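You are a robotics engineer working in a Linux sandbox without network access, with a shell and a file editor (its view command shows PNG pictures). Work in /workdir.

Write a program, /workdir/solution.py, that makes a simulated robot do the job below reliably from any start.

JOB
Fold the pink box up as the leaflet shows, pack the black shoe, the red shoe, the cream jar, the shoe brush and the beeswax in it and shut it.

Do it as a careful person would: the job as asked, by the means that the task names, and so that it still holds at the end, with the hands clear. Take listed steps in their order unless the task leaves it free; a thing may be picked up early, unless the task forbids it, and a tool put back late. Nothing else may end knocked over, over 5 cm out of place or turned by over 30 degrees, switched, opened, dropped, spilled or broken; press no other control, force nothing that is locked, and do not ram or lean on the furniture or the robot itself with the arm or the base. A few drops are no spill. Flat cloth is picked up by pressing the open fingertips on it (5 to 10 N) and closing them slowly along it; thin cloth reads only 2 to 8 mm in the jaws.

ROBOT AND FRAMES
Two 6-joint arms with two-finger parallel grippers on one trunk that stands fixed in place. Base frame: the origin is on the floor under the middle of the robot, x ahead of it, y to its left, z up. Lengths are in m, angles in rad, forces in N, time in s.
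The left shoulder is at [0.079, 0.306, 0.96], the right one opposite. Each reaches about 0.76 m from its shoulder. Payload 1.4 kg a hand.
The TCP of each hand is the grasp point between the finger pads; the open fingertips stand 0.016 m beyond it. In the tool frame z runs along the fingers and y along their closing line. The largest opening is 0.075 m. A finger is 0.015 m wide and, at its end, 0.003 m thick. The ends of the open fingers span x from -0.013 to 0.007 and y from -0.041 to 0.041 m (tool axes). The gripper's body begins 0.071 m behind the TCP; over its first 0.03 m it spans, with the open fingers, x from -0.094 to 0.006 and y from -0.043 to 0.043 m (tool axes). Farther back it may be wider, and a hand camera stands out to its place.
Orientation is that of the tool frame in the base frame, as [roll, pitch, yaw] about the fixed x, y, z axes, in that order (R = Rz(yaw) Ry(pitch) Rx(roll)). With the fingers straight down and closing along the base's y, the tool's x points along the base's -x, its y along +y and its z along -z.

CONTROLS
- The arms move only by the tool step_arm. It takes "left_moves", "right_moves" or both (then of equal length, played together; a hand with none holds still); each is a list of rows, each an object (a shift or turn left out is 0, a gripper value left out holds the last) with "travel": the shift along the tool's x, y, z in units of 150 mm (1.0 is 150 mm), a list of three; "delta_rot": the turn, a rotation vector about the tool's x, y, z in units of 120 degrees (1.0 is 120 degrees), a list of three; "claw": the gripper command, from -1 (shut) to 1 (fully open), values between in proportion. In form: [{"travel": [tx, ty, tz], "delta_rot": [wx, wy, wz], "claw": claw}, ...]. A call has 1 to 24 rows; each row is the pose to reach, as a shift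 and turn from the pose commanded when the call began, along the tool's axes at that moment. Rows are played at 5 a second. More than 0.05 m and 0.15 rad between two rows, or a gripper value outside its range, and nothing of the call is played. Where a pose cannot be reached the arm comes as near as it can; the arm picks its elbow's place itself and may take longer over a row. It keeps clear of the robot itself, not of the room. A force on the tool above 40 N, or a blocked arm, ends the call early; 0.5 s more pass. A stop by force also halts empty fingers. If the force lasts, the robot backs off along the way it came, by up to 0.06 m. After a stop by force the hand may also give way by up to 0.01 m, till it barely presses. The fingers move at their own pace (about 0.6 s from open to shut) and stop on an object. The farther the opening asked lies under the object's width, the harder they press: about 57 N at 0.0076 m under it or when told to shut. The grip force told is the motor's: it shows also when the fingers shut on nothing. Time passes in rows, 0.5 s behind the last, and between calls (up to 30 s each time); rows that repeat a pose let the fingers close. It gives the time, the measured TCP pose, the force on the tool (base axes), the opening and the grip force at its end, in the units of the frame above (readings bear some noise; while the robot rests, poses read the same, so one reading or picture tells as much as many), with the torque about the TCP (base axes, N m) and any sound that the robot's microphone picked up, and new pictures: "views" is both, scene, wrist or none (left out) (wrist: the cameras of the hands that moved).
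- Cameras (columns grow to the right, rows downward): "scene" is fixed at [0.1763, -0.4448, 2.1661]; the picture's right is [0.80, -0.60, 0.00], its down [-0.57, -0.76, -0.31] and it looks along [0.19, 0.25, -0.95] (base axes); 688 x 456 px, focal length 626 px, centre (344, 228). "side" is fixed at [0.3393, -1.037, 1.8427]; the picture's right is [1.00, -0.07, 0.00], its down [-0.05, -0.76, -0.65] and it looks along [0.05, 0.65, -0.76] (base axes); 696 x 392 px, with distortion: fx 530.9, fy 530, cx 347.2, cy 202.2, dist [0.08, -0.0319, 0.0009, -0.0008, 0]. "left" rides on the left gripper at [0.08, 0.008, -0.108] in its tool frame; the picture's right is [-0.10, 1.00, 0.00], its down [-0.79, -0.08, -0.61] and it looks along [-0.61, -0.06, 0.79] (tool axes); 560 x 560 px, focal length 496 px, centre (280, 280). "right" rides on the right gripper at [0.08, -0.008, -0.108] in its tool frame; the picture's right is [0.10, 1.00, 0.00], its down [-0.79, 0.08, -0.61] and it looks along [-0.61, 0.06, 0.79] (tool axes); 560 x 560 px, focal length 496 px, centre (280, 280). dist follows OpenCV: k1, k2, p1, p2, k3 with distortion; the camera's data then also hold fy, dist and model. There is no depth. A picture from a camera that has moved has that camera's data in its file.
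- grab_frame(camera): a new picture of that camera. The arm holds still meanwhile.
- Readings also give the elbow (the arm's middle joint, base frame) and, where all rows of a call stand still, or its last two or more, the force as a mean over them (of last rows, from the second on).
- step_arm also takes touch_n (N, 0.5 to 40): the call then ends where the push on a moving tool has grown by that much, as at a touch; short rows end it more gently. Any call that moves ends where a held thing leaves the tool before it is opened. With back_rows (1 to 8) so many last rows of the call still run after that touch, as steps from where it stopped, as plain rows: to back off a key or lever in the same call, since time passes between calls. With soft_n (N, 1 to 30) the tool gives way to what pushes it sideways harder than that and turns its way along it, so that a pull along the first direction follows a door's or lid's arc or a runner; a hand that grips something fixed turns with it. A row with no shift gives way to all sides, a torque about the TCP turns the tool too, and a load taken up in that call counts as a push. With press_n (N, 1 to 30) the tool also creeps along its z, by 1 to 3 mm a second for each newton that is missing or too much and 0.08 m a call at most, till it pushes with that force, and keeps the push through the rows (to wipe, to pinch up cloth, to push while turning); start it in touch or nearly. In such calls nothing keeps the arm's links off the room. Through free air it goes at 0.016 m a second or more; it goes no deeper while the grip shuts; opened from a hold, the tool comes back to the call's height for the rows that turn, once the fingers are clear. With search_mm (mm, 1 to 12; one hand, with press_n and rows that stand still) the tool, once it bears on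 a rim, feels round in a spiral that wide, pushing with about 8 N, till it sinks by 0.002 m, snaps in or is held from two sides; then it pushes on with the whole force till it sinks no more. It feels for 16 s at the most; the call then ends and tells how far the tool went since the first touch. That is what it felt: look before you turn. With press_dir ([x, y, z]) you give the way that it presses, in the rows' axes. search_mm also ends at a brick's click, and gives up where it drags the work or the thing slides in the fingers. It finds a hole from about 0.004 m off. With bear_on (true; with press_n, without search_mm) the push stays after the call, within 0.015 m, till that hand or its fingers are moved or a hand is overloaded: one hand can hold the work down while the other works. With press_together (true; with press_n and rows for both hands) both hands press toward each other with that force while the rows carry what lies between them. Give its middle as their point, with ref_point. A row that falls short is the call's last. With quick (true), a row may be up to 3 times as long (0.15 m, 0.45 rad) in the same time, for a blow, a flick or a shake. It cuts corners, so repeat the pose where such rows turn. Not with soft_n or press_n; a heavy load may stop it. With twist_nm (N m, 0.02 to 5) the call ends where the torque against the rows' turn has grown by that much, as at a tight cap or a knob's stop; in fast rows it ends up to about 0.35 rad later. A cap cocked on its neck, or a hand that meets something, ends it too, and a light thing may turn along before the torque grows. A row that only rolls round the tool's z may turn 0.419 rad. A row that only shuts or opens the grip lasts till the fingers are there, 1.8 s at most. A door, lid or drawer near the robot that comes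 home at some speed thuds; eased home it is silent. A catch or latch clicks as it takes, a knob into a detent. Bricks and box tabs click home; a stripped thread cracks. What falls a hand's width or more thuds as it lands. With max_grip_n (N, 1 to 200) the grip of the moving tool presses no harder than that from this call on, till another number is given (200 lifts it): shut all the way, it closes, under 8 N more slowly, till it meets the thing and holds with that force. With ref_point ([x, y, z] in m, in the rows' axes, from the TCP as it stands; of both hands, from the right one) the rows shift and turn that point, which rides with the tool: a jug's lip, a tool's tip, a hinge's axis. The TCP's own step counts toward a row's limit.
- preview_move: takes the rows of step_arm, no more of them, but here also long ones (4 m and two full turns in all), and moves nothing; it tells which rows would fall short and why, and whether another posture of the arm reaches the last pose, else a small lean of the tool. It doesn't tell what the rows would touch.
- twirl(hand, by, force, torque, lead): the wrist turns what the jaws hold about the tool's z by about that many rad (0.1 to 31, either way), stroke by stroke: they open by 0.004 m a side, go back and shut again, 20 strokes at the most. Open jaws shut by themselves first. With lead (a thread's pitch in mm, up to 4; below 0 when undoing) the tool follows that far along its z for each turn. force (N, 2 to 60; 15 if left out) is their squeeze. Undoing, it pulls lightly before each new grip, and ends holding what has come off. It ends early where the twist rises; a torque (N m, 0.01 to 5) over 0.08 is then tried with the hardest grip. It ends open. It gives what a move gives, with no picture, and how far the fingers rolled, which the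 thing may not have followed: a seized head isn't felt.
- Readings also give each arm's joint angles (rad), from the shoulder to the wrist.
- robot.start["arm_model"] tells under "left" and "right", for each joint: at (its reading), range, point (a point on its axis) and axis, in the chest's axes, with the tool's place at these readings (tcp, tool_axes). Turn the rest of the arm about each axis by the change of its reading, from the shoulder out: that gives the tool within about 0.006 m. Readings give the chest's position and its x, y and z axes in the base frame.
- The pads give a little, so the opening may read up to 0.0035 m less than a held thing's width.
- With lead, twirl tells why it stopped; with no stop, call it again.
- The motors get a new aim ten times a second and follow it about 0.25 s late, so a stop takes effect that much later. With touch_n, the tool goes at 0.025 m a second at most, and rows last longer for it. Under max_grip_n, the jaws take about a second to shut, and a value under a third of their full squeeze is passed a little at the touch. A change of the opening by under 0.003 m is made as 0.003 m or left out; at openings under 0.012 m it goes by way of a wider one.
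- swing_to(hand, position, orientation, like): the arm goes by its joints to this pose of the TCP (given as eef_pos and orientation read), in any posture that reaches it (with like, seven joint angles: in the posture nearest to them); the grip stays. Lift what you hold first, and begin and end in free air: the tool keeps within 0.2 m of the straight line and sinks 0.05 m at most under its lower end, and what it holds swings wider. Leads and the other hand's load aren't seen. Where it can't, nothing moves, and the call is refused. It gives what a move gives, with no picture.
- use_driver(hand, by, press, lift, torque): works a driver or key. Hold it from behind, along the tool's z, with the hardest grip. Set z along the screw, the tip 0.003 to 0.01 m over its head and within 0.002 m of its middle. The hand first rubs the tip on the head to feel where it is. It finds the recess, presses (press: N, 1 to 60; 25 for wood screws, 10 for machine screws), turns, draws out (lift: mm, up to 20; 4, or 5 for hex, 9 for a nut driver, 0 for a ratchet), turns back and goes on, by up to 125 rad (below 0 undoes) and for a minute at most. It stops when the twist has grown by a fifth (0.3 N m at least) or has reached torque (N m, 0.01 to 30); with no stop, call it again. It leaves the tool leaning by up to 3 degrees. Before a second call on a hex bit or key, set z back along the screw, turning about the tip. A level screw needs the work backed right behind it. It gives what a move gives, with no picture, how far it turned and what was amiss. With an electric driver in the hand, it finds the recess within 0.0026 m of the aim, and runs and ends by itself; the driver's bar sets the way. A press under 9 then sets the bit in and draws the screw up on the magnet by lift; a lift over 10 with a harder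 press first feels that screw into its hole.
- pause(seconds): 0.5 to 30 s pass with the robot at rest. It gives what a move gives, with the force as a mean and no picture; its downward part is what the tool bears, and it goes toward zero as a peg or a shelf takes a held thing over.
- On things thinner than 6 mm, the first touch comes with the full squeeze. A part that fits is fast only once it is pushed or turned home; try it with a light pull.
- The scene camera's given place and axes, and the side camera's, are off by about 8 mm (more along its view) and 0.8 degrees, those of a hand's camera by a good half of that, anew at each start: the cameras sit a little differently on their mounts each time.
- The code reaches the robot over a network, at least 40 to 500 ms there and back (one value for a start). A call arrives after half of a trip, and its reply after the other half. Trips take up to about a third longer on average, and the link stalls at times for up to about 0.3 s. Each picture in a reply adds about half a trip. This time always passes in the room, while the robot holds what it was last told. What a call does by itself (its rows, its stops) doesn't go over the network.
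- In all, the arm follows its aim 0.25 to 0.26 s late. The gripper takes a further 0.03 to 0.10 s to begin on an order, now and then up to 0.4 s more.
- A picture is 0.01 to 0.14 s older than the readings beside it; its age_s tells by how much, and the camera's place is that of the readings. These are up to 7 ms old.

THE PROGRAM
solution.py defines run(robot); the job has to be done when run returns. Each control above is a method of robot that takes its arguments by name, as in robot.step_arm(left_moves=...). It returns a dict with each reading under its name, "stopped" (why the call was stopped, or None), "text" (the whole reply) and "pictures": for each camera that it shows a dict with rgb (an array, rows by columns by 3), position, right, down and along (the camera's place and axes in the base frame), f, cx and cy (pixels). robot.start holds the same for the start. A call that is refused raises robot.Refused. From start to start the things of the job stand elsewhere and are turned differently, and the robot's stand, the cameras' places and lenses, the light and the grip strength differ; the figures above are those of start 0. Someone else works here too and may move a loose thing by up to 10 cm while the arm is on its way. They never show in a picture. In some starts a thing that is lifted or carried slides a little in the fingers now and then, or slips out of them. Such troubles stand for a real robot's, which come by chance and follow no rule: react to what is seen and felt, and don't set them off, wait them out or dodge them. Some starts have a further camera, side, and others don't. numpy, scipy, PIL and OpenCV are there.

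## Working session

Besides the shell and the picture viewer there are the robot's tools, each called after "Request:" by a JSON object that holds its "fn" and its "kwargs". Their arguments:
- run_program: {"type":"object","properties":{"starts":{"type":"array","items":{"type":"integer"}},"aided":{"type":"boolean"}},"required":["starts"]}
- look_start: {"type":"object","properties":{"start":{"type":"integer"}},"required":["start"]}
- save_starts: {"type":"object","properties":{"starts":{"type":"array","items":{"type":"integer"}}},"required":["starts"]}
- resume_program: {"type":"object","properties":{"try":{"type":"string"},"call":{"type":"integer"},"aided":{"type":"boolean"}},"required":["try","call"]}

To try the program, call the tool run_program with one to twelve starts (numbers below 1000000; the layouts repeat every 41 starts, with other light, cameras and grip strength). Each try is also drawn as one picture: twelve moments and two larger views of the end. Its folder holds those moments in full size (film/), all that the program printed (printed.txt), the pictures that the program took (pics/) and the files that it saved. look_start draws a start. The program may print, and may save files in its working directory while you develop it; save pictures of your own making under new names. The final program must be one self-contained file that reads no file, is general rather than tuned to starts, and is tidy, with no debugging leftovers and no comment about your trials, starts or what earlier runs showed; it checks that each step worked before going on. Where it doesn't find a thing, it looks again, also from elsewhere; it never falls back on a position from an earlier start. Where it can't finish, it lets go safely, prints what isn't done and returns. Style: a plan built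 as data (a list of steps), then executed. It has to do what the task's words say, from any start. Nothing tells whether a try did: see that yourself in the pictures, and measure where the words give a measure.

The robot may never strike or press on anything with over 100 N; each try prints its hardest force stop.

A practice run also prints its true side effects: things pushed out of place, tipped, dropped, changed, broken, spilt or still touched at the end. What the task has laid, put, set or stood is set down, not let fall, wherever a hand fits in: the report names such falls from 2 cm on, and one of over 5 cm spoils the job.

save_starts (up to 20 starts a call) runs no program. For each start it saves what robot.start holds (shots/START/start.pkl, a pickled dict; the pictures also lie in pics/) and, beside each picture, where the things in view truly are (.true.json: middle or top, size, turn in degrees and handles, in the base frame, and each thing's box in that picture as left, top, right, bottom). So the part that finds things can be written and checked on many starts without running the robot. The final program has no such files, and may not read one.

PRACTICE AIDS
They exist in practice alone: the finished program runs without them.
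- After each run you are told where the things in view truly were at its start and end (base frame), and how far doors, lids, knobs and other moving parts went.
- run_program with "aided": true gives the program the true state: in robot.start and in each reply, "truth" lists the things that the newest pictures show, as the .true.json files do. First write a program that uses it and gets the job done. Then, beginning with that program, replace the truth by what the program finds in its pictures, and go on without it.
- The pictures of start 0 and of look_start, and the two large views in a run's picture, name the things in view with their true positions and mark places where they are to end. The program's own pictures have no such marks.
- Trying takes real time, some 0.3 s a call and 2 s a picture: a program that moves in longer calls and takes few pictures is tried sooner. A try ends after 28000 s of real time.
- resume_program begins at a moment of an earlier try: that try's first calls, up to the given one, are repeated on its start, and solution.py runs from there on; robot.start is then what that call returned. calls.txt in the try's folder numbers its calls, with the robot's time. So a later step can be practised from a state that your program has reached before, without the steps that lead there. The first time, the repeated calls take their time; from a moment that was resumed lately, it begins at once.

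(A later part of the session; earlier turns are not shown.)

```bash
cd /workdir && for s in 264 279; do echo "#### $s"; awk '/STAGE 9/{p=1} p' runs/111_start$s/log.txt | cut -c1-210 | sed -n '1,200p' | grep -v '^$' | head -95; done
```

```text
#### 264
== STAGE 9 shut the lid
CHECKPOINT 0782 call 782 t1300 cpu72
== station [410.  90.  30.] 0.65
== leg [430.5  13.   67.2] [410.  90.  30.] 9 of 9 right
    see 785 right 0.91
  check ['right'] True [1.  0.1]
  788 hold miss [-0.4 -0.3 -0.8] P [-0.2  0.3  0.3] g8.6/54 SL90 FL90 FR90 BL86 FW90 WT80 IW100 BW32 WL87
    see 795 scene 0.88
  survey [411.5  87.1  30.3] SL94 SR93 FL88 FR86 BL90 BR91 FW90 WT80 IW100 BW27 LID4 WL93 WR93 FLAP69 | 406 87 z741 yaw30 t0 WL87 WR88 FLAP67 missing [] sho[7 3] bee[2 4] bla[ 5 -2] red[3 1] cre[6 0]
== DO lid score 15 at [411.5  87.1  30.3] Sweep l{} FrontPinch r{} Sweep l{} Sweep l{} Shoehorn r{sense1, along0, pitch-20}
    see 802 right 0.82
  check ['right', 'left'] True [3.4 0. ]
  805 hold miss [ 1.8 -0.   1.3] P [ 0.1  0.1 -0.5] g8.6/54 SL90 FL90 BL86 FW90 WT80 IW101 WR88 FLAP67
    see 807 left 0.38
    see 809 right 0.78
  check ['left', 'right'] True [0.9 0.2]
  813 hooked miss [ 1.5 -0.6 -0.7] P [-0.1 -0.8 -4.9] g49.9/0 SL90 FL90 FW90 WT80 IW101 BW91 LID12 WR88 FLAP67
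  817 36 miss [-3.9  4.7  0.2] P [-0.3 -0.5 -2.3] g49.9/0 BR90 FW89 WT79 IW100 BW91 LID54 WL87 WR88 FLAP67
  818 29 miss [-6.1  7.  -6.3] P [ 0.3 -1.6 -4.3] g49.9/0 BL90 BR90 FW89 WT79 IW100 BW91 LID62 WR88 FLAP67
    see 822 right 0.94
  lid felt (np.float64(27.443788341074686), np.float64(42.75297547375539)) mis 2.4 SL94 SR93 FL88 FR86 BL90 BR89 FW90 WT80 IW100 BW90 LID62 WL93 WR93 FLAP70 407 86 z741 yaw30 t0
  823 ('A', 24, '2.4 3.5') miss [-0.7  0.9 -0.1] P [ 0.3 -1.2 -4. ] g49.9/0 FR90 BL90 BR90 FW89 WT79 IW100 BW91 LID63 FLAP67
  823    B tip [53.4 49. ] P [ 0.   0.1 -0.1] g59.7/0 FR90 BL90 BR90 FW89 WT79 IW100 BW91 LID63 FLAP67
  824 ('A', 24, '1.3 4.6') miss [-0.9  0.2 -0.6] P [ 0.1 -0.9 -4.3] g49.9/0 FR90 BL90 BR90 FW89 WT79 IW100 BW91 LID64 FLAP67
  824    B tip [53.5 49.5] P [-0.   0.  -0.2] g59.7/0 FR90 BL90 BR90 FW89 WT79 IW100 BW91 LID64 FLAP67
  825 ('A', 24, '0.6 5.5') miss [-1.   0.  -1.1] P [-0.2 -0.7 -4.5] g49.9/0 FL90 FR90 BR90 FW89 WT79 IW100 BW91 LID65 FLAP67
  825    B tip [ 1.7 54. ] P [ 0.3 -0.2  0.8] g59.7/0 FL90 FR90 BR90 FW89 WT79 IW100 BW91 LID65 FLAP67
  826 ('A', 24, '0.9 7.3') miss [-1.1 -0.2 -1.2] P [ 0.2 -1.6 -6.2] g49.9/0 FL90 FR90 BR90 FW89 WT79 IW100 BW91 LID64 FLAP75
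  826    B tip [-3.2 51.5] P [-2.2  0.2  0.5] g59.4/0 FL90 FR90 BR90 FW89 WT79 IW100 BW91 LID64 FLAP75
  827 ('A', 23, '2.2 8.3') miss [-1.2  0.  -0.8] P [ 0.7 -2.5 -7.8] g49.9/0 FL90 FR90 BR90 FW89 WT79 IW100 BW91 LID64 FLAP87
  827    B tip [-8.7 48.1] P [-3.  -0.3  1.1] g59.4/0 FL90 FR90 BR90 FW89 WT79 IW100 BW91 LID64 FLAP87
  828 ('A', 23, '2.5 9.3') miss [-1.1  0.2 -0.8] P [ 0.7 -2.5 -8.8] g49.9/0 FL90 FR90 BR90 FW89 WT79 IW100 BW91 LID64 FLAP87
  828    B tip [-8.6 47.9] P [-3.  -0.3  1.1] g59.4/0 FL90 FR90 BR90 FW89 WT79 IW100 BW91 LID64 FLAP87
  829 ('A', 23, '2.7 10.4') miss [-1.1  0.5 -1. ] P [ 0.8 -2.9 -9.8] g49.9/0 FL90 FR90 BR90 FW89 WT79 IW100 BW91 LID64 FLAP87
  829    B tip [-8.7 47.8] P [-2.9 -0.3  1.2] g59.4/0 FL90 FR90 BR90 FW89 WT79 IW100 BW91 LID64 FLAP87
  830 ('A', 23, '3.0 11.6') miss [-1.   0.5 -1. ] P [  1.   -3.4 -11. ] g49.9/0 FL90 FR90 BR90 FW89 WT79 IW100 BW91 LID64 FLAP87
  830    B tip [-8.7 47.8] P [-2.9 -0.3  1.2] g59.4/0 FL90 FR90 BR90 FW89 WT79 IW100 BW91 LID64 FLAP87
  831 ('A', 23, '3.3 12.9') miss [-1.   0.7 -1.1] P [  1.1  -3.7 -12.3] g49.9/0 FL90 FR90 BR90 FW89 WT79 IW100 BW91 LID64 FLAP87
  831    B tip [-8.8 47.8] P [-2.9 -0.3  1.2] g59.4/0 FL90 FR90 BR90 FW89 WT79 IW100 BW91 LID64 FLAP87
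  832 ('A', 21, '4.3 14.7') miss [-0.9  0.7 -0.7] P [  1.3  -4.5 -14.3] g49.9/0 FL90 FR90 BR90 FW89 WT79 IW100 BW91 LID66 FLAP96
  832    B tip [-12.9  42.8] P [-3.1 -0.7  2. ] g59.4/0 FL90 FR90 BR90 FW89 WT79 IW100 BW91 LID66 FLAP96
  833 ('A', 21, '4.5 16.6') miss [-0.9  0.8 -1. ] P [  1.5  -5.1 -16. ] g49.9/0 FL90 FR90 BR90 FW89 WT79 IW100 BW91 LID66 FLAP97
  833    B tip [-12.9  42.3] P [-3.  -0.7  2.1] g59.4/0 FL90 FR90 BR90 FW89 WT79 IW100 BW91 LID66 FLAP97
  834 ('A', 21, '4.4 18.6') miss [-0.8  1.2 -1.5] P [  1.7  -5.6 -17.7] g49.9/0 FL90 FR90 BR90 FW89 WT79 IW100 BW91 LID66 FLAP97
  834    B tip [-12.8  42.1] P [-3.  -0.8  2.2] g59.2/0 FL90 FR90 BR90 FW89 WT79 IW100 BW91 LID66 FLAP97
  835 ('A', 21, '4.6 20.6') miss [-1.1  1.3 -1.8] P [  1.8  -6.1 -19.5] g49.9/0 FL90 FR90 BR90 FW89 WT79 IW100 BW91 LID66 FLAP97
  835    B tip [-12.6  41.9] P [-3.  -0.8  2.3] g59.2/0 FL90 FR90 BR90 FW89 WT79 IW100 BW91 LID66 FLAP97
  836 ('A', 21, '4.5 20.7') miss [-1.1  1.2 -1.8] P [  1.8  -6.1 -19.6] g49.9/0 FL90 FR90 BR90 FW89 WT79 IW100 BW91 LID66 FLAP97
  836    B tip [-12.5  41.8] P [-3.  -0.9  2.3] g59.2/0 FL90 FR90 BR90 FW89 WT79 IW100 BW91 LID66 FLAP97
  837 ('A', 17, '6.1 20.7') miss [-1.1  1.2 -0.8] P [  2.2  -6.6 -20.5] g49.9/0 FL90 FR90 BR90 FW89 WT79 IW100 BW91 LID69 FLAP99
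  837    B tip [-13.1  35.4] P [-3.1 -0.6  2.2] g59.4/0 FL90 FR90 BR90 FW89 WT79 IW100 BW91 LID69 FLAP99
  838 ('A', 17, '6.1 20.7') miss [-1.1  1.1 -0.8] P [  2.1  -6.6 -20.4] g49.9/0 FL90 FR90 BR90 FW89 WT79 IW100 BW91 LID69 FLAP99
  838    B tip [-13.1  35.4] P [-3.1 -0.7  2.2] g59.2/0 FL90 FR90 BR90 FW89 WT79 IW100 BW91 LID69 FLAP99
  839 ('A', 17, '6.0 20.7') miss [-1.1  1.  -0.8] P [  2.1  -6.5 -20.4] g49.9/0 FL90 FR90 BR90 FW89 WT79 IW100 BW91 LID69 FLAP100
  839    B tip [-13.   35.2] P [-3.1 -0.7  2.2] g59.2/0 FL90 FR90 BR90 FW89 WT79 IW100 BW91 LID69 FLAP100
  840 ('A', 17, '5.9 20.7') miss [-1.   0.9 -0.8] P [  2.1  -6.5 -20.3] g49.9/0 FL90 FR90 BR90 FW89 WT79 IW100 BW91 LID69 FLAP100
  840    B tip [-13.1  35.1] P [-3.1 -0.7  2.3] g59.2/0 FL90 FR90 BR90 FW89 WT79 IW100 BW91 LID69 FLAP100
  841 ('A', 17, '5.8 20.7') miss [-1.   0.8 -0.8] P [  2.   -6.4 -20.2] g49.9/0 FL90 FR90 BR90 FW89 WT79 IW100 BW91 LID69 FLAP100
  841    B tip [-13.  35.] P [-3.1 -0.7  2.4] g59.2/0 FL90 FR90 BR90 FW89 WT79 IW100 BW91 LID69 FLAP100
  842 ('out', False) miss [-1.3 -3.5 -8.5] P [ -1.8  -0.4 -11.2] g49.8/0 FR90 BL89 BR89 FW89 WT79 IW100 BW87 LID84 FLAP56
  845 home miss [ 0.1 -4.7  2.6] P [ -0.7   0.4 -14. ] g49.9/0 BL90 BR90 FW89 WT79 IW100 BW91 LID85 WR88 FLAP41
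  848 eased miss [-0.7 -1.   1.1] P [ 0.2  0.1 -0.7] g49.9/0 BL89 BR89 FW89 WT79 IW100 BW84 LID75 WR88 FLAP54
    see 852 scene 0.70
    see 852 scene 0.69
  lid covers 0.78
Setback: the lid has come open again
    see 853 scene 0.88
  survey [412.9  77.5  29.1] SL94 SR93 FL88 FR86 BL90 BR89 FW90 WT80 IW100 BW45 LID55 WL93 WR93 FLAP86 | 409 77 z741 yaw29 t0  missing [] sho[5 3] bee[1 5] bla[ 3 -1] red[3 1] cre[4 1]
CHECKPOINT 0853 call 853 t1423 cpu74
== station [380.  60.  30.] 0.81
== leg [412.9  77.5  29.1] [380.  60.  30.] 3 of 3 left
    see 857 left 0.97
  check ['left'] True [1.8 0.1]
  860 hold miss [ 0.3  0.6 -0.5] P [-0.1  0.3  0.3] g8.6/54 SL90 FL90 BL86 FW90 WT79 IW101 BW51 LID50 WL87
    see 867 scene 0.92
  survey [381.   59.6  30.1] SL94 SR93 FL88 FR86 BL90 BR89 FW90 WT80 IW100 BW45 LID55 WL93 WR93 FLAP86 | 377 57 z741 yaw30 t0  missing [] sho[5 4] bee[0 6] bla[2 1] red[2 2] cre[4 2]
== DO lid score 17 at [381.   59.6  30.1] Sweep l{} FrontPinch r{} Sweep l{} Sweep l{} Shoehorn r{sense1, along0, pitch-10}
    see 872 right 0.93
  check ['right', 'left'] True [0.4 0. ]
  878 hold miss [ 0.9 -0.7 -0.2] P [-0.3 -0.2  0.4] g8.6/54 SL90 FL90 BL86 FW90 WT79 IW101 LID49 WL87 FLAP54
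    see 880 left 0.80
  check ['left', 'right'] True [3.  0.1]
  883 hooked miss [-2.3 -0.7 -8.8] P [ 0.  -0.1 -0.6] g49.9/0 SL90 FL90 FW90 WT79 IW101 BW55 LID57 WL87 FLAP54
Setback: the fingers did not hook over the lid's rim
    see 899 scene 0.89
  survey [382.3  58.   29.9] SL94 SR93 FL88 FR86 BL90 BR89 FW90 WT80 IW100 BW47 LID53 WL93 WR93 FLAP86 | 377 57 z741 yaw30 t0  missing [] sho[7 3] bee[2 5] bla[ 4 -1] red[4 0] cre[6 1]
CHECKPOINT 0899 call 899 t1493 cpu75
== DO lid score 17 at [382.3  58.   29.9] Sweep l{} FrontPinch r{} Sweep l{} Sweep l{} Shoehorn r{sense1, along0, pitch-10}
    see 904 right 0.93
  check ['right', 'left'] True [2.9 0.2]
  908 hold miss [0.4 0.4 2. ] P [ 0.7  0.6 -1.7] g8.6/54 SL90 FL90 BL86 FW90 WT79 IW102 LID50 WL87 FLAP54
    see 910 left 0.79
  check ['left', 'right'] True [1.8 0.4]
  913 hooked miss [-2.4 -1.6 -8.1] P [-0.  0. -1.] g49.9/0 SL90 FL90 FW90 WT79 IW102 BW55 LID56 WL87 FLAP54
Setback: the fingers did not hook over the lid's rim
#### 279
== STAGE 9 shut the lid
CHECKPOINT 0705 call 705 t1203 cpu70
== station [300. -25.   0.] 0.39
== leg [434.   59.7  22.6] [300. -25.   0.] 9 of 9 left
    see 708 left 1.00
  check ['left'] True [3.7 0.6]
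  711 hold miss [0.3 0.1 0.7] P [ 0.   0.2 -0.2] g8.6/50 SL90 SR90 FL90 FR90 BL86 FW90 WT78 IW103 BW32
    see 717 scene 0.85
  survey [302.  -27.5  -0.4] SL92 SR94 FL85 FR85 BL89 BR88 FW90 WT80 IW100 BW25 LID6 WL94 WR93 FLAP73 | 300 -27 z741 yaw0 t0 FLAP68 missing [] cre[3 0] bla[3 1] bee[2 0] sho[0 0] red[-1  4]
== DO lid score 17 at [302.  -27.5  -0.4] Sweep l{} FrontPinch r{} Sweep l{} Sweep l{} Shoehorn r{sense1, along0, pitch0}
    see 722 right 0.96
  check ['right', 'left'] True [2.6 0.1]
  724 hold miss [-0.5  1.1 -0.6] P [ 0.1 -0.2  0.3] g8.6/50 SR90 FR90 BR86 FW90 WT77 IW103 WR87 FLAP68
    see 726 left 0.48
    see 728 right 0.60
    see 729 scene 0.90
  check ['left', 'right'] True [0.8 0. ]
  733 hooked miss [-0.6 -0.  -0.5] P [ 0.  -0.9 -5. ] g49.7/0 SR90 FR90 FW90 WT77 IW103 BW91 LID11 WR87 FLAP67
  737 36 miss [-1.7  6.4 -0.9] P [ 0.2 -0.8 -2.1] g49.7/0 BL90 FW90 WT77 IW102 BW91 LID55 WL88 WR88 FLAP67
  738 29 miss [-1.7  8.6 -5.8] P [-0.2 -2.  -4.5] g49.7/0 BL90 BR90 FW90 WT77 IW102 BW91 LID62 WL88 FLAP67
    see 742 right 0.91
  lid felt (np.float64(26.301250613192252), np.float64(45.25640389767739)) mis 2.2 SL92 SR94 FL85 FR85 BL89 BR88 FW90 WT80 IW100 BW90 LID64 WL94 WR93 FLAP72 300 -27 z741 yaw0 t0
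  743 ('A', 24, '2.5 3.5') miss [-1.   1.4 -0.1] P [ 0.1 -1.7 -4.3] g49.7/0 FR90 BL90 BR90 FW90 WT77 IW102 BW91 LID63 FLAP67
  743    B tip [53.4 46.6] P [-0.2 -0.1 -0. ] g59.6/0 FR90 BL90 BR90 FW90 WT77 IW102 BW91 LID63 FLAP67
  744 ('A', 24, '1.3 4.6') miss [-1.1  1.5 -1.1] P [-0.1 -1.1 -4.5] g49.7/0 FR90 BL90 BR90 FW90 WT77 IW102 BW91 LID64 FLAP67
  744    B tip [52.9 46.4] P [-0.  -0.   0.3] g59.6/0 FR90 BL90 BR90 FW90 WT77 IW102 BW91 LID64 FLAP67
  745 ('A', 24, '0.1 5.6') miss [-2.2  0.4 -1.4] P [-0.2 -0.8 -4.6] g49.7/0 FL90 FR90 BL90 FW90 WT77 IW102 BW91 LID64 FLAP67
  745    B tip [ 3.6 56.9] P [-0.5 -0.2 -0.2] g59.6/0 FL90 FR90 BL90 FW90 WT77 IW102 BW91 LID64 FLAP67
  746 ('A', 24, '0.2 7.1') miss [-2.5  0.  -1.5] P [-0.1 -1.7 -6. ] g49.7/0 FL90 FR90 BL90 FW90 WT77 IW102 BW90 LID64 FLAP79
  746    B tip [-1.5 53.5] P [-2.6 -0.  -0.2] g59.2/0 FL90 FR90 BL90 FW90 WT77 IW102 BW90 LID64 FLAP79
  747 ('A', 23, '1.6 7.8') miss [-2.6  0.2 -0.8] P [-0.  -2.9 -7.4] g49.7/0 FL90 FR90 BL90 FW90 WT77 IW102 BW91 LID64 FLAP91
  747    B tip [-7.2 50.2] P [-3.3 -0.2  0.8] g59.2/0 FL90 FR90 BL90 FW90 WT77 IW102 BW91 LID64 FLAP91
  748 ('A', 21, '4.1 8.8') miss [-2.8  1.   0.2] P [ 0.2 -4.2 -9.7] g49.7/0 FL90 FR90 BL90 FW90 WT77 IW102 BW91 LID64 FLAP101
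  748    B tip [-12.7  47.7] P [-3.2 -0.1  1.3] g59.2/0 FL90 FR90 BL90 FW90 WT77 IW102 BW91 LID64 FLAP101
  749 ('A', 21, '4.4 10.7') miss [-2.6  1.1  0.1] P [ -0.   -4.1 -11.3] g49.7/0 FL90 FR90 BL90 FW90 WT77 IW102 BW91 LID64 FLAP102
  749    B tip [-13.2  47.6] P [-3.1 -0.1  1.6] g59.2/0 FL90 FR90 BL90 FW90 WT77 IW102 BW91 LID64 FLAP102
  750 ('A', 21, '4.5 12.6') miss [-2.7  1.  -0.1] P [ -0.   -4.9 -13.1] g49.7/0 FL90 FR90 BL90 FW90 WT77 IW102 BW91 LID64 FLAP102
  750    B tip [-13.2  47.6] P [-3.1 -0.1  1.6] g59.2/0 FL90 FR90 BL90 FW90 WT77 IW102 BW91 LID64 FLAP102
  751 ('A', 21, '4.6 14.6') miss [-2.7  1.  -0.4] P [ -0.1  -5.5 -14.9] g49.7/0 FL90 FR90 BL90 FW90 WT77 IW102 BW91 LID64 FLAP102
  751    B tip [-13.2  47.6] P [-3.1 -0.1  1.6] g59.0/0 FL90 FR90 BL90 FW90 WT77 IW102 BW91 LID64 FLAP102
  752 ('A', 21, '4.6 16.7') miss [-2.6  0.9 -0.6] P [ -0.2  -5.9 -16.6] g49.7/0 FL90 FR90 BL90 FW90 WT77 IW102 BW91 LID64 FLAP102
  752    B tip [-13.2  47.5] P [-3.  -0.1  1.6] g59.0/0 FL90 FR90 BL90 FW90 WT77 IW102 BW91 LID64 FLAP102
  753 ('A', 17, '4.9 18.8') miss [-2.7  0.8 -0.7] P [ -0.2  -6.6 -18.5] g49.7/0 FL90 FR90 BL90 FW90 WT77 IW102 BW91 LID68 FLAP103
  753    B tip [-12.1  38.1] P [-2.5 -0.2  3.2] g59.0/0 FL90 FR90 BL90 FW90 WT77 IW102 BW91 LID68 FLAP103
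  754 ('A', 17, '4.7 20.7') miss [-3.2  1.1 -1.3] P [ -0.2  -7.2 -20.3] g49.7/0 FL90 FR90 BL90 FW90 WT77 IW102 BW91 LID69 FLAP103
  754    B tip [-11.9  38. ] P [-2.6 -0.2  3.1] g59.0/0 FL90 FR90 BL90 FW90 WT77 IW102 BW91 LID69 FLAP103
  755 ('A', 17, '4.6 20.7') miss [-3.1  0.9 -1.3] P [ -0.3  -7.1 -20.1] g49.7/0 FL90 FR90 BL90 FW90 WT77 IW102 BW91 LID69 FLAP103
  755    B tip [-11.8  37.9] P [-2.6 -0.2  3.1] g59.0/0 FL90 FR90 BL90 FW90 WT77 IW102 BW91 LID69 FLAP103
  756 ('A', 17, '4.6 20.7') miss [-3.1  0.9 -1.3] P [ -0.3  -7.1 -20.2] g49.7/0 FL90 FR90 BL90 FW90 WT77 IW102 BW91 LID69 FLAP103
  756    B tip [-11.7  37.9] P [-2.6 -0.2  3.1] g59.0/0 FL90 FR90 BL90 FW90 WT77 IW102 BW91 LID69 FLAP103
  757 ('A', 17, '4.5 20.7') miss [-3.1  0.8 -1.3] P [ -0.3  -7.1 -20.1] g49.7/0 FL90 FR90 BL90 FW90 WT77 IW102 BW91 LID69 FLAP103
  757    B tip [-11.7  37.8] P [-2.6 -0.2  3.2] g59.0/0 FL90 FR90 BL90 FW90 WT77 IW102 BW91 LID69 FLAP103
  758 ('out', False) miss [-3.4 -2.1 -4.9] P [ -0.7  -3.2 -15.5] g49.7/0 BL90 BR90 FW89 WT77 IW102 BW90 LID75 WL88 FLAP93
    see 762 right 0.75
  lid felt (np.float64(25.655949478089696), np.float64(42.036613220665465)) mis 3.1 SL92 SR94 FL85 FR85 BL89 BR88 FW90 WT80 IW100 BW90 LID65 WL94 WR93 FLAP72 299 -32 z741 yaw-1 t0
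  763 ('A', 24, '0.5 3.5') miss [-2.3  1.  -1.2] P [ 0.3 -0.5 -3.4] g49.7/0 FR90 BL89 BR89 FW90 WT77 IW102 BW88 LID68 FLAP68
  763    B tip [52.2 46.5] P [ 0.4 -0.2  0.8] g59.6/0 FR90 BL89 BR89 FW90 WT77 IW102 BW88 LID68 FLAP68
  768 ('A', 24, '-0.1 4.1') miss [-3.1  0.2 -1.3] P [ 0.2 -0.3 -3.5] g49.7/0 FL90 FR90 BL89 FW90 WT77 IW102 BW88 LID68 FLAP68
  768    B tip [ 2.7 57.3] P [-0.3  0.2 -0.5] g59.6/0 FL90 FR90 BL89 FW90 WT77 IW102 BW88 LID68 FLAP68
  769 ('A', 24, '-0.1 5.6') miss [-4.  -0.5 -1.2] P [ 0.3 -1.8 -4.8] g49.7/0 FL90 FR90 BL89 FW90 WT77 IW102 BW88 LID68 FLAP79
  769    B tip [-2.6 54.2] P [-2.3 -0.  -0.1] g59.2/0 FL90 FR90 BL89 FW90 WT77 IW102 BW88 LID68 FLAP79
  770 ('A', 23, '1.4 6.2') miss [-4.  -0.2 -0.6] P [ 0.3 -3.  -6. ] g49.5/0 FL90 FR90 BL89 FW90 WT77 IW102 BW87 LID68 FLAP91
  770    B tip [-8.7 51.1] P [-2.8 -0.   0.8] g59.2/0 FL90 FR90 BL89 FW90 WT77 IW102 BW87 LID68 FLAP91
  771 ('A', 21, '3.3 7.1') miss [-3.8  0.3  0.2] P [ 0.2 -3.9 -7.6] g49.5/0 FL90 FR90 BL89 FW90 WT77 IW102 BW88 LID68 FLAP102
  771    B tip [-14.1  49.4] P [-3.2 -0.   0.6] g59.2/0 FL90 FR90 BL89 FW90 WT77 IW102 BW88 LID68 FLAP102
  772 ('A', 21, '3.6 8.6') miss [-3.9  0.6 -0. ] P [ 0.2 -3.9 -9.1] g49.5/0 FL90 FR90 BL89 FW90 WT77 IW102 BW88 LID68 FLAP102
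  772    B tip [-14.1  49.1] P [-3.1 -0.   0.9] g59.2/0 FL90 FR90 BL89 FW90 WT77 IW102 BW88 LID68 FLAP102
  773 ('A', 21, '3.7 10.2') miss [-3.6  0.7 -0.2] P [  0.1  -3.9 -10.5] g49.5/0 FL90 FR90 BL89 FW90 WT77 IW102 BW88 LID68 FLAP102
  773    B tip [-14.1  49.1] P [-3.1 -0.   0.9] g59.2/0 FL90 FR90 BL89 FW90 WT77 IW102 BW88 LID68 FLAP102
  774 ('A', 21, '3.8 11.9') miss [-3.7  0.6 -0.4] P [ -0.   -4.2 -12. ] g49.5/0 FL90 FR90 BL89 FW90 WT77 IW102 BW88 LID68 FLAP102
  774    B tip [-14.1  49.1] P [-3.1 -0.   0.9] g59.2/0 FL90 FR90 BL89 FW90 WT77 IW102 BW88 LID68 FLAP102
  775 ('A', 21, '4.1 13.6') miss [-3.6  0.6 -0.5] P [ -0.1  -4.7 -13.5] g49.5/0 FL90 FR90 BL89 FW90 WT77 IW102 BW88 LID68 FLAP102
  775    B tip [-14.1  49. ] P [-3.1 -0.   1. ] g59.0/0 FL90 FR90 BL89 FW90 WT77 IW102 BW88 LID68 FLAP102
  776 ('A', 17, '3.6 15.4') miss [-3.6 -0.4 -0.6] P [ -0.2  -4.8 -14.7] g49.5/0 FL90 FR90 BL90 FW90 WT77 IW102 BW89 LID70 FLAP104
  776    B tip [-12.8  40. ] P [-2.7 -0.3  2.2] g59.2/0 FL90 FR90 BL90 FW90 WT77 IW102 BW89 LID70 FLAP104
  777 ('A', 17, '3.6 17.1') miss [-3.5 -0.7 -0.8] P [ -0.3  -5.1 -16. ] g49.5/0 FL90 FR90 BL90 FW90 WT77 IW102 BW89 LID70 FLAP104
  777    B tip [-12.7  40. ] P [-2.6 -0.3  2.3] g59.0/0 FL90 FR90 BL90 FW90 WT77 IW102 BW89 LID70 FLAP104
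  778 ('A', 17, '3.3 18.7') miss [-3.6 -1.  -1.1] P [ -0.3  -5.6 -17.3] g49.5/0 FL90 FR90 BL90 FW90 WT77 IW102 BW89 LID70 FLAP104
  778    B tip [-12.6  39.9] P [-2.7 -0.4  2.3] g59.0/0 FL90 FR90 BL90 FW90 WT77 IW102 BW89 LID70 FLAP104
  779 ('A', 13, '2.2 20.0') miss [-3.8 -1.5 -1.9] P [ -0.5  -5.1 -17.7] g49.7/0 FL90 FR90 BL90 FW90 WT77 IW102 BW91 LID74 FLAP104
  779    B tip [-9.5 33.9] P [-3.2 -0.2  2. ] g59.2/0 FL90 FR90 BL90 FW90 WT77 IW102 BW91 LID74 FLAP104
  780 ('A', 9, '-2.2 20.2') miss [-4.  -1.7 -4.4] P [ -0.8  -3.4 -15.7] g49.7/0 FL90 FR90 BL90 FW90 WT77 IW102 BW90 LID83 FLAP106
  780    B tip [-8.4 33.9] P [-2.6 -0.2  2. ] g59.4/0 FL90 FR90 BL90 FW90 WT77 IW102 BW90 LID83 FLAP106
  781 ('out', True) miss [ -6.3  -2.2 -10.5] P [ -1.2   0.2 -10.6] g49.7/0 BL89 BR89 FW90 WT77 IW102 BW87 LID96 WL87 FLAP84
  784 home miss [-5.3 -3.8 -3. ] P [  0.1   0.5 -11.7] g49.5/0 BL89 BR89 FW90 WT77 IW102 BW87 LID96 WL87 FLAP84
  787 eased miss [ 1.   0.8 -0.8] P [-0.1  0.1  0.4] g49.7/0 BL89 BR89 FW90 WT77 IW102 BW87 LID96 WR87 FLAP84
    see 791 scene 0.87
  lid covers 1.00
    see 792 scene 0.88
  survey [300.7 -32.3  -1.6] SL92 SR95 FL85 FR85 BL89 BR88 FW90 WT80 IW100 BW84 LID93 WL94 WR93 FLAP86 | 299 -34 z741 yaw-1 t0  missing [] cre[1 3] bla[1 3] bee[2 3] sho[-1  2] red[-1  4]
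The box is folded, packed and shut.
```

```bash
cd /workdir && cat src/f_plan.py | sed -n 1,140p; cat dev.py | head -80
```

```text
# ---------------------------------------------------------------- arranging the two arms

FINGER_END = 6.3            # half the width of a fingertip
ENOUGH = 22.0               # more room than this is worth nothing
FRONT = family("front wall") + ["left front ear", "right front ear"]


class Way:
    """A way to use one hand on the box. It is laid out in the box's frame, and then given to an arm."""

    cost = 0.0

    def given(self, arm, box):
        way = copy.copy(self)
        way.arm, way.frame = arm, box @ self.frame
        return way

    def follow(self, before, after):
        """Go along with the box when it turns out to be a little elsewhere."""
        self.frame = after @ inverse(before) @ self.frame

    def prelude(self):
        """Poses to go through before a hold is taken."""
        return []

    def miss(self):
        """How far the fingertip is from where it was sent, in the base frame."""
        return self.arm.goal.point(self.arm.tool()) - self.arm.goal.point()


class Finger(Way):
    """One finger, steered in the cross-section of a crease: x outward and z up from the hinge line."""

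    def __init__(self, frame, sense, pitch, along=0.0):
        self.frame, self.sense, self.along, self.pitch = frame, sense, along, pitch
        self.cost = abs(pitch) / 8

    def at(self, x, z, lean, gap, force=(0, 0), inner=False):
        """The outer finger's tip, or the inner one's, at a point; lean tips the hand outward."""
        spot = np.array([-FINGER_END * np.sign(self.pitch), self.sense * (gap if inner else -gap) / 2, TIP])
        turn = ry(lean) @ rz(90 * self.sense) @ DOWN @ ry(self.pitch)
        return Pose(self.frame @ shift(x, self.along, z) @ turn @ shift(*-spot), gap,
                    self.frame[:3, :3] @ (force[0], 0, force[1]), spot)

    def place(self):
        return self.arm.goal.point(inverse(self.frame) @ self.arm.tool())[::2]

    def push(self):
        return (self.arm.push() @ self.frame[:3, :3])[::2]


class Hold(Way):
    """Both open fingertips pressing the blank to the table."""

    def __init__(self, spot, roll, lean, force, gap=OPEN):
        self.frame, self.turn = shift(*spot, CARD), rz(roll) @ DOWN @ ry(lean)
        self.spot = np.array([-FINGER_END * np.sign(lean), 0, TIP])
        self.force, self.gap, self.cost = force, gap, abs(lean) / 15

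    def at(self, height, share=0.0):
        return Pose(self.frame @ shift(z=height) @ self.turn @ shift(*-self.spot), self.gap,
                    self.frame[:3, :3] @ self.force * share, self.spot)

    def outline(self):
        return [self.at(65), self.at(32), self.at(0), self.at(0, 1)]


def holds(spots, rolls, force):
    return [Hold(spot, roll + flip, lean, force)
            for spot in spots for roll in rolls for flip in (0, 180) for lean in (-30, -15, 0, 15, 30)]


class Pinch(Way):
    """The jaws hold an upright wall from above."""

    THICKNESS = CARD

    def __init__(self, wall, roll, lean):
        self.frame, self.wall, self.lean, self.cost = np.eye(4), wall, lean, abs(lean) / 10
        self.turn = rz(roll) @ DOWN @ ry(lean) @ shift(z=-TIP)

    def at(self, height, share=0.0):
        return Pose(self.frame @ self.wall @ self.turn @ shift(z=-height), (self.THICKNESS + 18) * (1 - share))

    def outline(self):
        return [self.at(55), self.at(28), self.at(0), self.at(0, 1)]


class FrontPinch(Pinch):
    """A pinch on the doubled front wall. It squeezes the inner wall up a little, so that is first pressed down."""

    THICKNESS, TOP = 9.6, 45.0

    def prelude(self):
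        rise = self.TOP - self.wall[2, 3] + FINGER_END * abs(sin(self.lean))
        on_top = shift(*1.5 * self.frame[:3, 1]) @ self.at(rise / cos(self.lean)).tool
        opened, shut = (Pose(shift(z=8) @ on_top, gap) for gap in (self.at(0).gap, 0.0))
        return [opened, shut, shut, Pose(on_top), *[Pose(on_top, 0.0, (0, 0, -11))] * 3, shut, opened, opened]


def pinches(kind, walls):
    return [kind(wall, roll, lean) for wall in walls for roll in (0, 180) for lean in (-30, -15, 0, 15, 30)]


def front_pinches(*places, height=31):
    return pinches(FrontPinch, [shift(x, -67.4, height) for x in places])


def nearby(points, poses, distance):
    places = poses.tool[..., :3, 3].reshape(-1, 3)
    return points[((points > places.min(0) - distance) & (points < places.max(0) + distance)).all(1)]


def sweep(arm, poses, obstacles, tall=NOTHING, spare=-3):
    """Pose by pose, the room that an arm has, and the balls that it fills: truly, as read and as commanded."""
    world, hand = arm.cell.world, arm.hand
    expected, command, room = arm.plan(poses)
    frames = links(hand, np.stack([expected + world.offsets(hand), expected, command], -2))
    filled = balls(frames, poses.gap[..., None])
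    filled[..., 0, :, :] = apply(world.stand(hand), filled[..., 0, :, :])
    tips = apply(poses.tool, np.multiply.outer(poses.gap, [(0, 0.5, 0), (0, -0.5, 0)]) + (0, 0, TIP))
    rooms = [room, 100 - length(frames[6][..., 2, :3, 3] - frames[6][..., 1, :3, 3]),
             (distance_to(ROUND_BEAM, filled[..., ::2, :, :]) - np.maximum(RADII, 8)).min((-1, -2)),
             np.where((tips[..., 2] < TABLE + 3.5) | (poses.force[..., 2:] < -6), arm.cell.inside_table(tips), ENOUGH).min(-1),
             hand_clearance(poses.tool, poses.gap, nearby(obstacles, poses, 220)) + spare]
    tall = np.r_[tall, obstacles[obstacles[:, 2] > TABLE + 70]]
    if len(tall):
        distances = cKDTree(tall).query(filled[..., 0, BEHIND_HAND, :], distance_upper_bound=110)[0]
        rooms.append((distances - RADII[BEHIND_HAND]).min(-1))
    return np.minimum(np.min(rooms, 0), ENOUGH), filled


def between(these, those):
    """The least room between the balls of two arms: truly, and as the robot reckons when it moves either."""
    these, those = these[..., (0, 2, 1, 2), :, :] - (350, 0, 900), those[..., (0, 1, 2, 2), :, :] - (350, 0, 900)
    these, those = these.astype(np.float32), those.astype(np.float32)
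    squares = (these ** 2).sum(-1)[..., None] + (those ** 2).sum(-1)[..., None, :] - 2 * these @ those.swapaxes(-1, -2)
    return (np.sqrt(abs(squares)) - np.maximum(RADII[:, None] + RADII, 10)).min((-1, -2, -3))


import pickle, base64, sys, time
np.set_printoptions(precision=1, suppress=True, linewidth=200)
SHORT = {'pink box '+k: v for k, v in {'left side':'SL','right side':'SR','left front ear':'FL','right front ear':'FR','left back ear':'BL','right back ear':'BR','front wall':'FW','wall top':'WT','inner wall':'IW','back wall':'BW','lid':'LID','left lid wing':'WL','right lid wing':'WR','lid flap':'FLAP'}.items()}
class DEV: truth = {}; seen = []; calls = 0; cell = None; resume = None; stage = 0; until = 99; log = None; views = True; t0 = time.process_time()
_print = print
def print(*a, **k):
    """Everything goes to log.txt; only the outline is printed."""
    if DEV.log is None: DEV.log = open('log.txt', 'w')
    _print(*a, file=DEV.log, flush=True)
    if not str(a[0]).startswith(('  ', ' ', '==', 'CHECK')): _print(*a)
def _take(r):
    if r.get('truth'): DEV.seen = [t['name'] for t in r['truth']]
    for t in r.get('truth') or []: DEV.truth[t['name']] = t
_call = Cell.call
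def _devcall(s, name, **a):
    DEV.calls += 1; DEV.cell = s
    try: r = _call(s, name, **a)
    except s.robot.Refused as e: print('  REFUSED', DEV.calls, name, str(e)[:200]); raise
    _take(r)
    for l in r['text'].split('\n'):
        if name != 'preview_move' and not l.startswith(('left_', 'right_', 'time', 'chest', 'taken', 'stops so far', 'left joints allow', 'right joints allow')) and l.strip(): print('  !!', DEV.calls, l[:200])
    return r
Cell.call = _devcall
_look = Cell.look
def _devlook(s, camera):
    v = _look(s, camera); w = s.world
    if DEV.views: pickle.dump(dict(camera=camera, focal=v.focal, centre=v.centre, mount=v.mount, joints=getattr(v, 'joints', None), gap=getattr(v, 'gap', None), state=w.state, cov=w.covariance.astype(np.float64), truth=dict(DEV.truth), seen=DEV.seen, call=DEV.calls, things=dict(s.things), packed=dict(s.packed), png=cv2.imencode('.png', v.raw)[1]), open('view_%04d.pkl' % DEV.calls, 'wb'))
    return v
Cell.look = _devlook
_vinit = View.__init__
def _devview(s, camera, picture, arm=None): _vinit(s, camera, picture, arm); s.raw = picture['rgb']
View.__init__ = _devview
_see_box = World.see_box
def _devsee(s, view, *a, **k):
    r = _see_box(s, view, *a, **k); print('    see', DEV.calls, view.camera, '%.2f' % r); return r
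World.see_box = _devsee
def now(name):
    k = 'pink box '+name.replace(' wing', ' lid wing'); return DEV.truth[k]['now'] if k in DEV.seen else np.nan
def hinges(): return ' '.join('%s%.0f' % (v, DEV.truth[k]['now']) for k, v in SHORT.items() if k in DEV.seen and abs(DEV.truth[k]['now']) > 1.5)
def believed(w): return ' '.join('%s%.0f' % (v, w.angle(k[9:].replace('lid wing', 'wing'))) for k, v in SHORT.items() if abs(w.angle(k[9:].replace('lid wing', 'wing'))) > 1.5)
def truebox():
    b = DEV.truth.get('pink box'); return '%.0f %.0f z%.0f yaw%.0f t%s' % (*np.array(b['centre'])*1000, b['yaw'], b['tilt']) if b else ''
def thing_errors(cell):
    poses = {**cell.things, **{n: cell.world.box() @ p for n, p in cell.packed.items()}}
    return ' '.join('%s%s' % (n[:3], np.round(p[:2, 3] - np.array(DEV.truth[n]['centre'][:2]) * 1000).astype(int)) for n, p in poses.items() if n in DEV.seen)
def checkpoint(cell, name):
    d = dict(world=cell.world.__dict__, arms={h: {k: (v.__dict__ if k == 'goal' else v) for k, v in a.__dict__.items() if k not in ('cell', 'sent')} for h, a in cell.arms.items()}, calls=DEV.calls, time=cell.readings['time'], stage=DEV.stage, truth=DEV.truth, extra={k: v for k, v in cell.__dict__.items() if k not in ('robot', 'readings', 'world', 'arms')})
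    pickle.dump(d, open('ck_%s.pkl' % name, 'wb')); print('CHECKPOINT', name, 'call', DEV.calls, 't%.0f' % cell.readings['time'], 'cpu%.0f' % (time.process_time() - DEV.t0))
def begin(robot):
    _take(robot.start); cell = Cell(robot); DEV.cell = cell
    if DEV.resume:
        d = min((pickle.loads(base64.b64decode(r)) for r in DEV.resume), key=lambda d: abs(d.get('time', 0) - robot.start['time']) * ('time' in d) + sum(1000 * abs(np.array(t['centre']) - d['truth'][t['name']]['centre']).sum() for t in robot.start.get('truth') or [] if 'centre' in t and t['name'] in d['truth'])); cell.world.__dict__.update(d['world']); DEV.calls = d['calls']; DEV.stage = d.get('stage', 0); DEV.truth = {**d['truth'], **DEV.truth}; cell.__dict__.update(d['extra'])
        for h, a in d['arms'].items():
            g = Pose(None); g.__dict__.update(a['goal']); cell.arms[h].__dict__.update(a, goal=g)
    return cell
def skip(cell, index, title):
    if index < DEV.stage or index > DEV.until: return True
    DEV.stage = index; print('== STAGE', index, title)
_easiest = easiest_first
def _deveasiest(cell, steps):
    checkpoint(cell, '%04d' % DEV.calls); return _easiest(cell, steps)
PLAN = [(t, _deveasiest if a is _easiest else a, s) for t, a, s in PLAN]
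def note(step, score, ways):
    def par(way): return type(way).__name__ + ' ' + way.arm.hand[0] + str({k: round(float(v)) for k, v in way.__dict__.items() if k in ('sense', 'pitch', 'along', 'ahead', 'skew')}).replace("'", '').replace(': ', '') + ('%s c%.0f' % (way.kind, way.cost) if hasattr(way, 'kind') else '')
    print('== DO', step.name, 'score %.0f' % score, 'at', DEV.cell.world.state[:3], *map(par, ways))
def show(tag, f):
    if hasattr(f, 'place'): print(' ', DEV.calls, tag, 'tip', f.place(), 'P', f.arm.push() @ f.frame[:3,:3], 'g%.1f/%.0f' % (f.arm.gap(), f.arm.reading('grasp_force')), hinges())
    else: print(' ', DEV.calls, tag, 'miss', (f.arm.tool()-f.arm.goal.tool)[:3,3], 'P', f.arm.push(), 'g%.1f/%.0f' % (f.arm.gap(), f.arm.reading('grasp_force')), hinges())
```

```bash
cd /workdir && ls old; grep -n "STAGES =\|DESCENT =" old/*/j_shut.py; cat lf.py; sed -n '/^class Arm/,/^class Cell/p' src/c_arm.py
```

```text
dry.py
e1.py
e2.py
e3.py
e4.py
e5.py
e6.py
e7.py
e8.py
g0.py
i_shut_Y.py
k0.py
k1.py
src10
src11
src12
src13
src14
src15
src16
src17
src6
src7
src9
t1.py
t2.py
t3.py
t4.py
t5.py
t6.py
t7.py
tab2.py
old/src13/j_shut.py:50:    STAGES = ((23, 2, 65, 0.5), (23, -5, 58, 2.6), (23, -11, 53, 3.5), (22, -16, 50, 3.9))      # the lid's slope, x, z, push
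old/src13/j_shut.py:51:    DESCENT = ((18, -16, 43, 3.9), (14, -15, 38, 3.7), (10, -14, 38, 3.2), (6, -13, 38, 3.0))
old/src14/j_shut.py:50:    STAGES = ((23, 2, 65, 0.5), (23, -5, 58, 2.6), (23, -11, 53, 3.5), (22, -16, 50, 3.9))      # the lid's slope, x, z, push
old/src14/j_shut.py:51:    DESCENT = ((18, -16, 43, 3.9), (14, -15, 38, 3.7), (10, -14, 38, 3.2))
old/src15/j_shut.py:50:    STAGES = ((23, 2, 65, 0.5), (23, -5, 58, 2.6), (23, -11, 53, 3.5), (22, -16, 50, 3.9))      # the lid's slope, x, z, push
old/src15/j_shut.py:51:    DESCENT = ((18, -16, 43, 3.9), (14, -15, 38, 3.7), (10, -14, 38, 3.2))
old/src16/j_shut.py:51:    STAGES = ((24, 2, 56, 0.5), (24, -5, 54, 2.6), (23, -11, 52, 3.5), (21, -16, 50, 3.9))      # the lid's slope, x, z, push
old/src16/j_shut.py:52:    DESCENT = ((17, -16, 43, 3.9), (13, -15, 38, 3.7), (9, -14, 38, 3.2))
old/src17/j_shut.py:51:    STAGES = ((24, 2, 56, 0.5), (24, -5, 54, 2.6), (23, -11, 52, 3.5), (21, -16, 50, 3.9))      # the lid's slope, x, z, push
old/src17/j_shut.py:52:    DESCENT = ((17, -16, 43, 3.9), (13, -15, 38, 3.7), (9, -14, 38, 3.2))
import glob,re,sys
for run in sys.argv[1:]:
  for d in sorted(glob.glob(f'runs/{run}_start*')):
    L=open(d+'/log.txt').read().split('\n')
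    for i,l in enumerate(L):
        if 'lid felt' in l:
            felt=re.findall(r'float64\(([-\d.]+)',l); g=lambda k,s:(re.findall(r' %s(-?\d+)'%k,s) or ['nan'])[0]
            prev=[x for x in L[:i] if ' miss ' in x and ' LID' in x][-1]; see=[x.split()[-1] for x in L[i-3:i] if 'see ' in x]
            print(d[5:], 'felt %.1f r%.0f'%tuple(map(float,felt)), 'seen', 180-float(g('BW',l))-float(g('LID',l)), 'F',g('FLAP',l), 'true', 180-float(g('BW',prev))-float(g('LID',prev)), 'BW',g('BW',prev),'F',g('FLAP',prev), see, L[i-1].strip()[:50]); break
class Arm:
    """One arm, steered in true poses: its calibration, give under load and friction are made up for."""

    def __init__(self, cell, hand):
        self.cell, self.hand, self.calibrated, self.load, self.sent = cell, hand, False, None, []
        self.goal = Pose(np.eye(4), self.gap())
        self.resume()

    def reading(self, name):
        return self.cell.readings[f"{self.hand}_{name}"]

    def read_pose(self):
        return pose_of(Rotation.from_euler("xyz", self.reading("orientation")).as_matrix(),
                       np.array(self.reading("eef_pos")) * 1000)

    def joints(self):
        return solve(self.hand, self.read_pose())

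    def gap(self):
        return self.reading("finger_gap") * 1000

    def force(self):
        return np.array(self.reading("ft_force"))

    def bent_joints(self):
        """The joint angles with the links' bend under their weight and under the force asked for."""
        q = self.joints()
        frames = links(self.hand, q)
        return q + sag(frames) - LOAD_FLEX * torques(frames, self.goal.point(frames[6]), self.goal.force)

    def tool(self):
        world = self.cell.world
        return world.stand(self.hand) @ forward(self.hand, self.bent_joints() + world.offsets(self.hand))

    def push(self):
        """The force that the tool exerts, from how far its joints give way."""
        q = self.joints()
        frames = links(self.hand, q)
        give = (torques(frames, self.goal.point(frames[6]), np.eye(3)) / STIFFNESS).T
        return np.linalg.lstsq(give, self.command - self.trail - self.trim - q, rcond=None)[0]

    def plan(self, pose):
        """The readings to expect at a pose, the command that gives them, and the margin to the arm's limits."""
        q = solve(self.hand, inverse(self.cell.world.stand(self.hand)) @ pose.tool)
        frames = links(self.hand, q)
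        load = torques(frames, pose.point(frames[6]), pose.force)
        expected = q - self.cell.world.offsets(self.hand) - sag(frames) + LOAD_FLEX * load
        command = expected + load / STIFFNESS
        return expected, command, np.minimum(slack(q), slack(command))

    def swing(self, pose):
        """Go by the joints to a pose in free air."""
        _, command, margin = self.plan(pose)
        expect(margin > 0, f"the {self.hand} arm cannot reach its place")
        target, sign = forward(self.hand, command), -SIDE[self.hand]
        like = [sign * command[0], command[1], 0.0, command[2] + np.pi / 2, command[3],
                np.pi / 2 - sign * command[4], sign * command[5]]
        self.cell.call("swing_to", hand=self.hand, position=(target[:3, 3] / 1000).tolist(),
                       orientation=Rotation.from_matrix(target[:3, :3]).as_euler("xyz").tolist(),
                       like=[float(angle) for angle in like])
        self.start_from(pose.tool, command)
        if pose.gap is not None and abs(pose.gap - self.goal.gap) > 0.5:
            self.move(pose)

    def row_count(self, before, after, step, turn):
        """How many rows the way between two poses takes."""
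        _, commands, margins = self.plan(stack([before, after]))
        expect(margins[1] > min(margins[0], 0) - 1, f"the {self.hand} arm cannot reach its place")
        way = inverse(forward(self.hand, commands[0])) @ forward(self.hand, commands[1])
        return int(max(length(way[:3, 3]) / step, length(turn_of(way)) / turn)) + 1

    def encode(self, rows):
        """The rows of one call of step_arm; each joint is led by as much as its friction holds it back."""
        origin, moves, self.sent = inverse(forward(self.hand, self.command)), [], []
        for pose, aim in zip(rows, self.plan(stack(rows))[1]):
            self.trail = np.clip(self.trail + 2 * (aim - self.aim), -FRICTION, FRICTION)
            self.goal, self.aim = pose, aim
            self.command = np.clip(aim + self.trail + self.trim, LOW + 0.003, HIGH - 0.003)
            self.sent.append((self.goal, self.aim, self.trail, self.command))
            way = origin @ forward(self.hand, self.command)
            moves.append({"travel": (way[:3, 3] / 150).tolist(), "delta_rot": (turn_of(way) / 120).tolist(),
                          "claw": float(np.clip(2 * pose.gap / OPEN - 1, -1, 1))})
        return moves

    def fell_short(self, row, by):
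        """Go on from the row with which a call ended, at a little less than was asked."""
        self.goal, self.aim, self.trail, self.command = self.sent[row - 1]
        self.astray += by

    def move(self, *poses, **options):
        self.cell.move({self: poses}, **options)

    def settle(self, within=0.8):
        """Trim the command in free air till the fingertips stand where they should."""
        for _ in range(4):
            miss = inverse(self.goal.tool) @ self.tool()
            if np.linalg.norm(apply(miss, (0, 0, TIP)) - (0, 0, TIP)) < within and np.linalg.norm(turn_of(miss)) < 0.5:
                return
            error = self.plan(self.goal)[0] - self.joints()
            self.trail = np.clip(self.trail + 4 * error, -FRICTION, FRICTION)
            self.trim = np.clip(self.trim + 0.7 * error, -0.012, 0.012)
            self.move(self.goal)

    def squeeze(self):
        """Shut the jaws anew till they lie flat on the card: they stop short on a flap that gives way. Tells if they hold it."""
        for _ in range(3):
            if self.gap() > 2.6:
                self.move(*[Pose(self.goal.tool, 13.0, self.goal.force, self.goal.at)] * 2, *[self.goal] * 4)
                print("  squeezed", self.gap())  #D
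        return 1 < self.gap() < 6

    def start_from(self, tool, command):
        self.goal, self.command, self.aim = Pose(tool, self.goal.gap), command, command
        self.trail, self.trim, self.astray = np.zeros(6), np.zeros(6), 0.0

    def resume(self):
        """Take the arm's measured place as its command, after a call that was stopped."""
        self.goal = Pose(self.goal.tool, self.goal.gap)
        self.start_from(self.tool(), self.joints())


class Cell:
```

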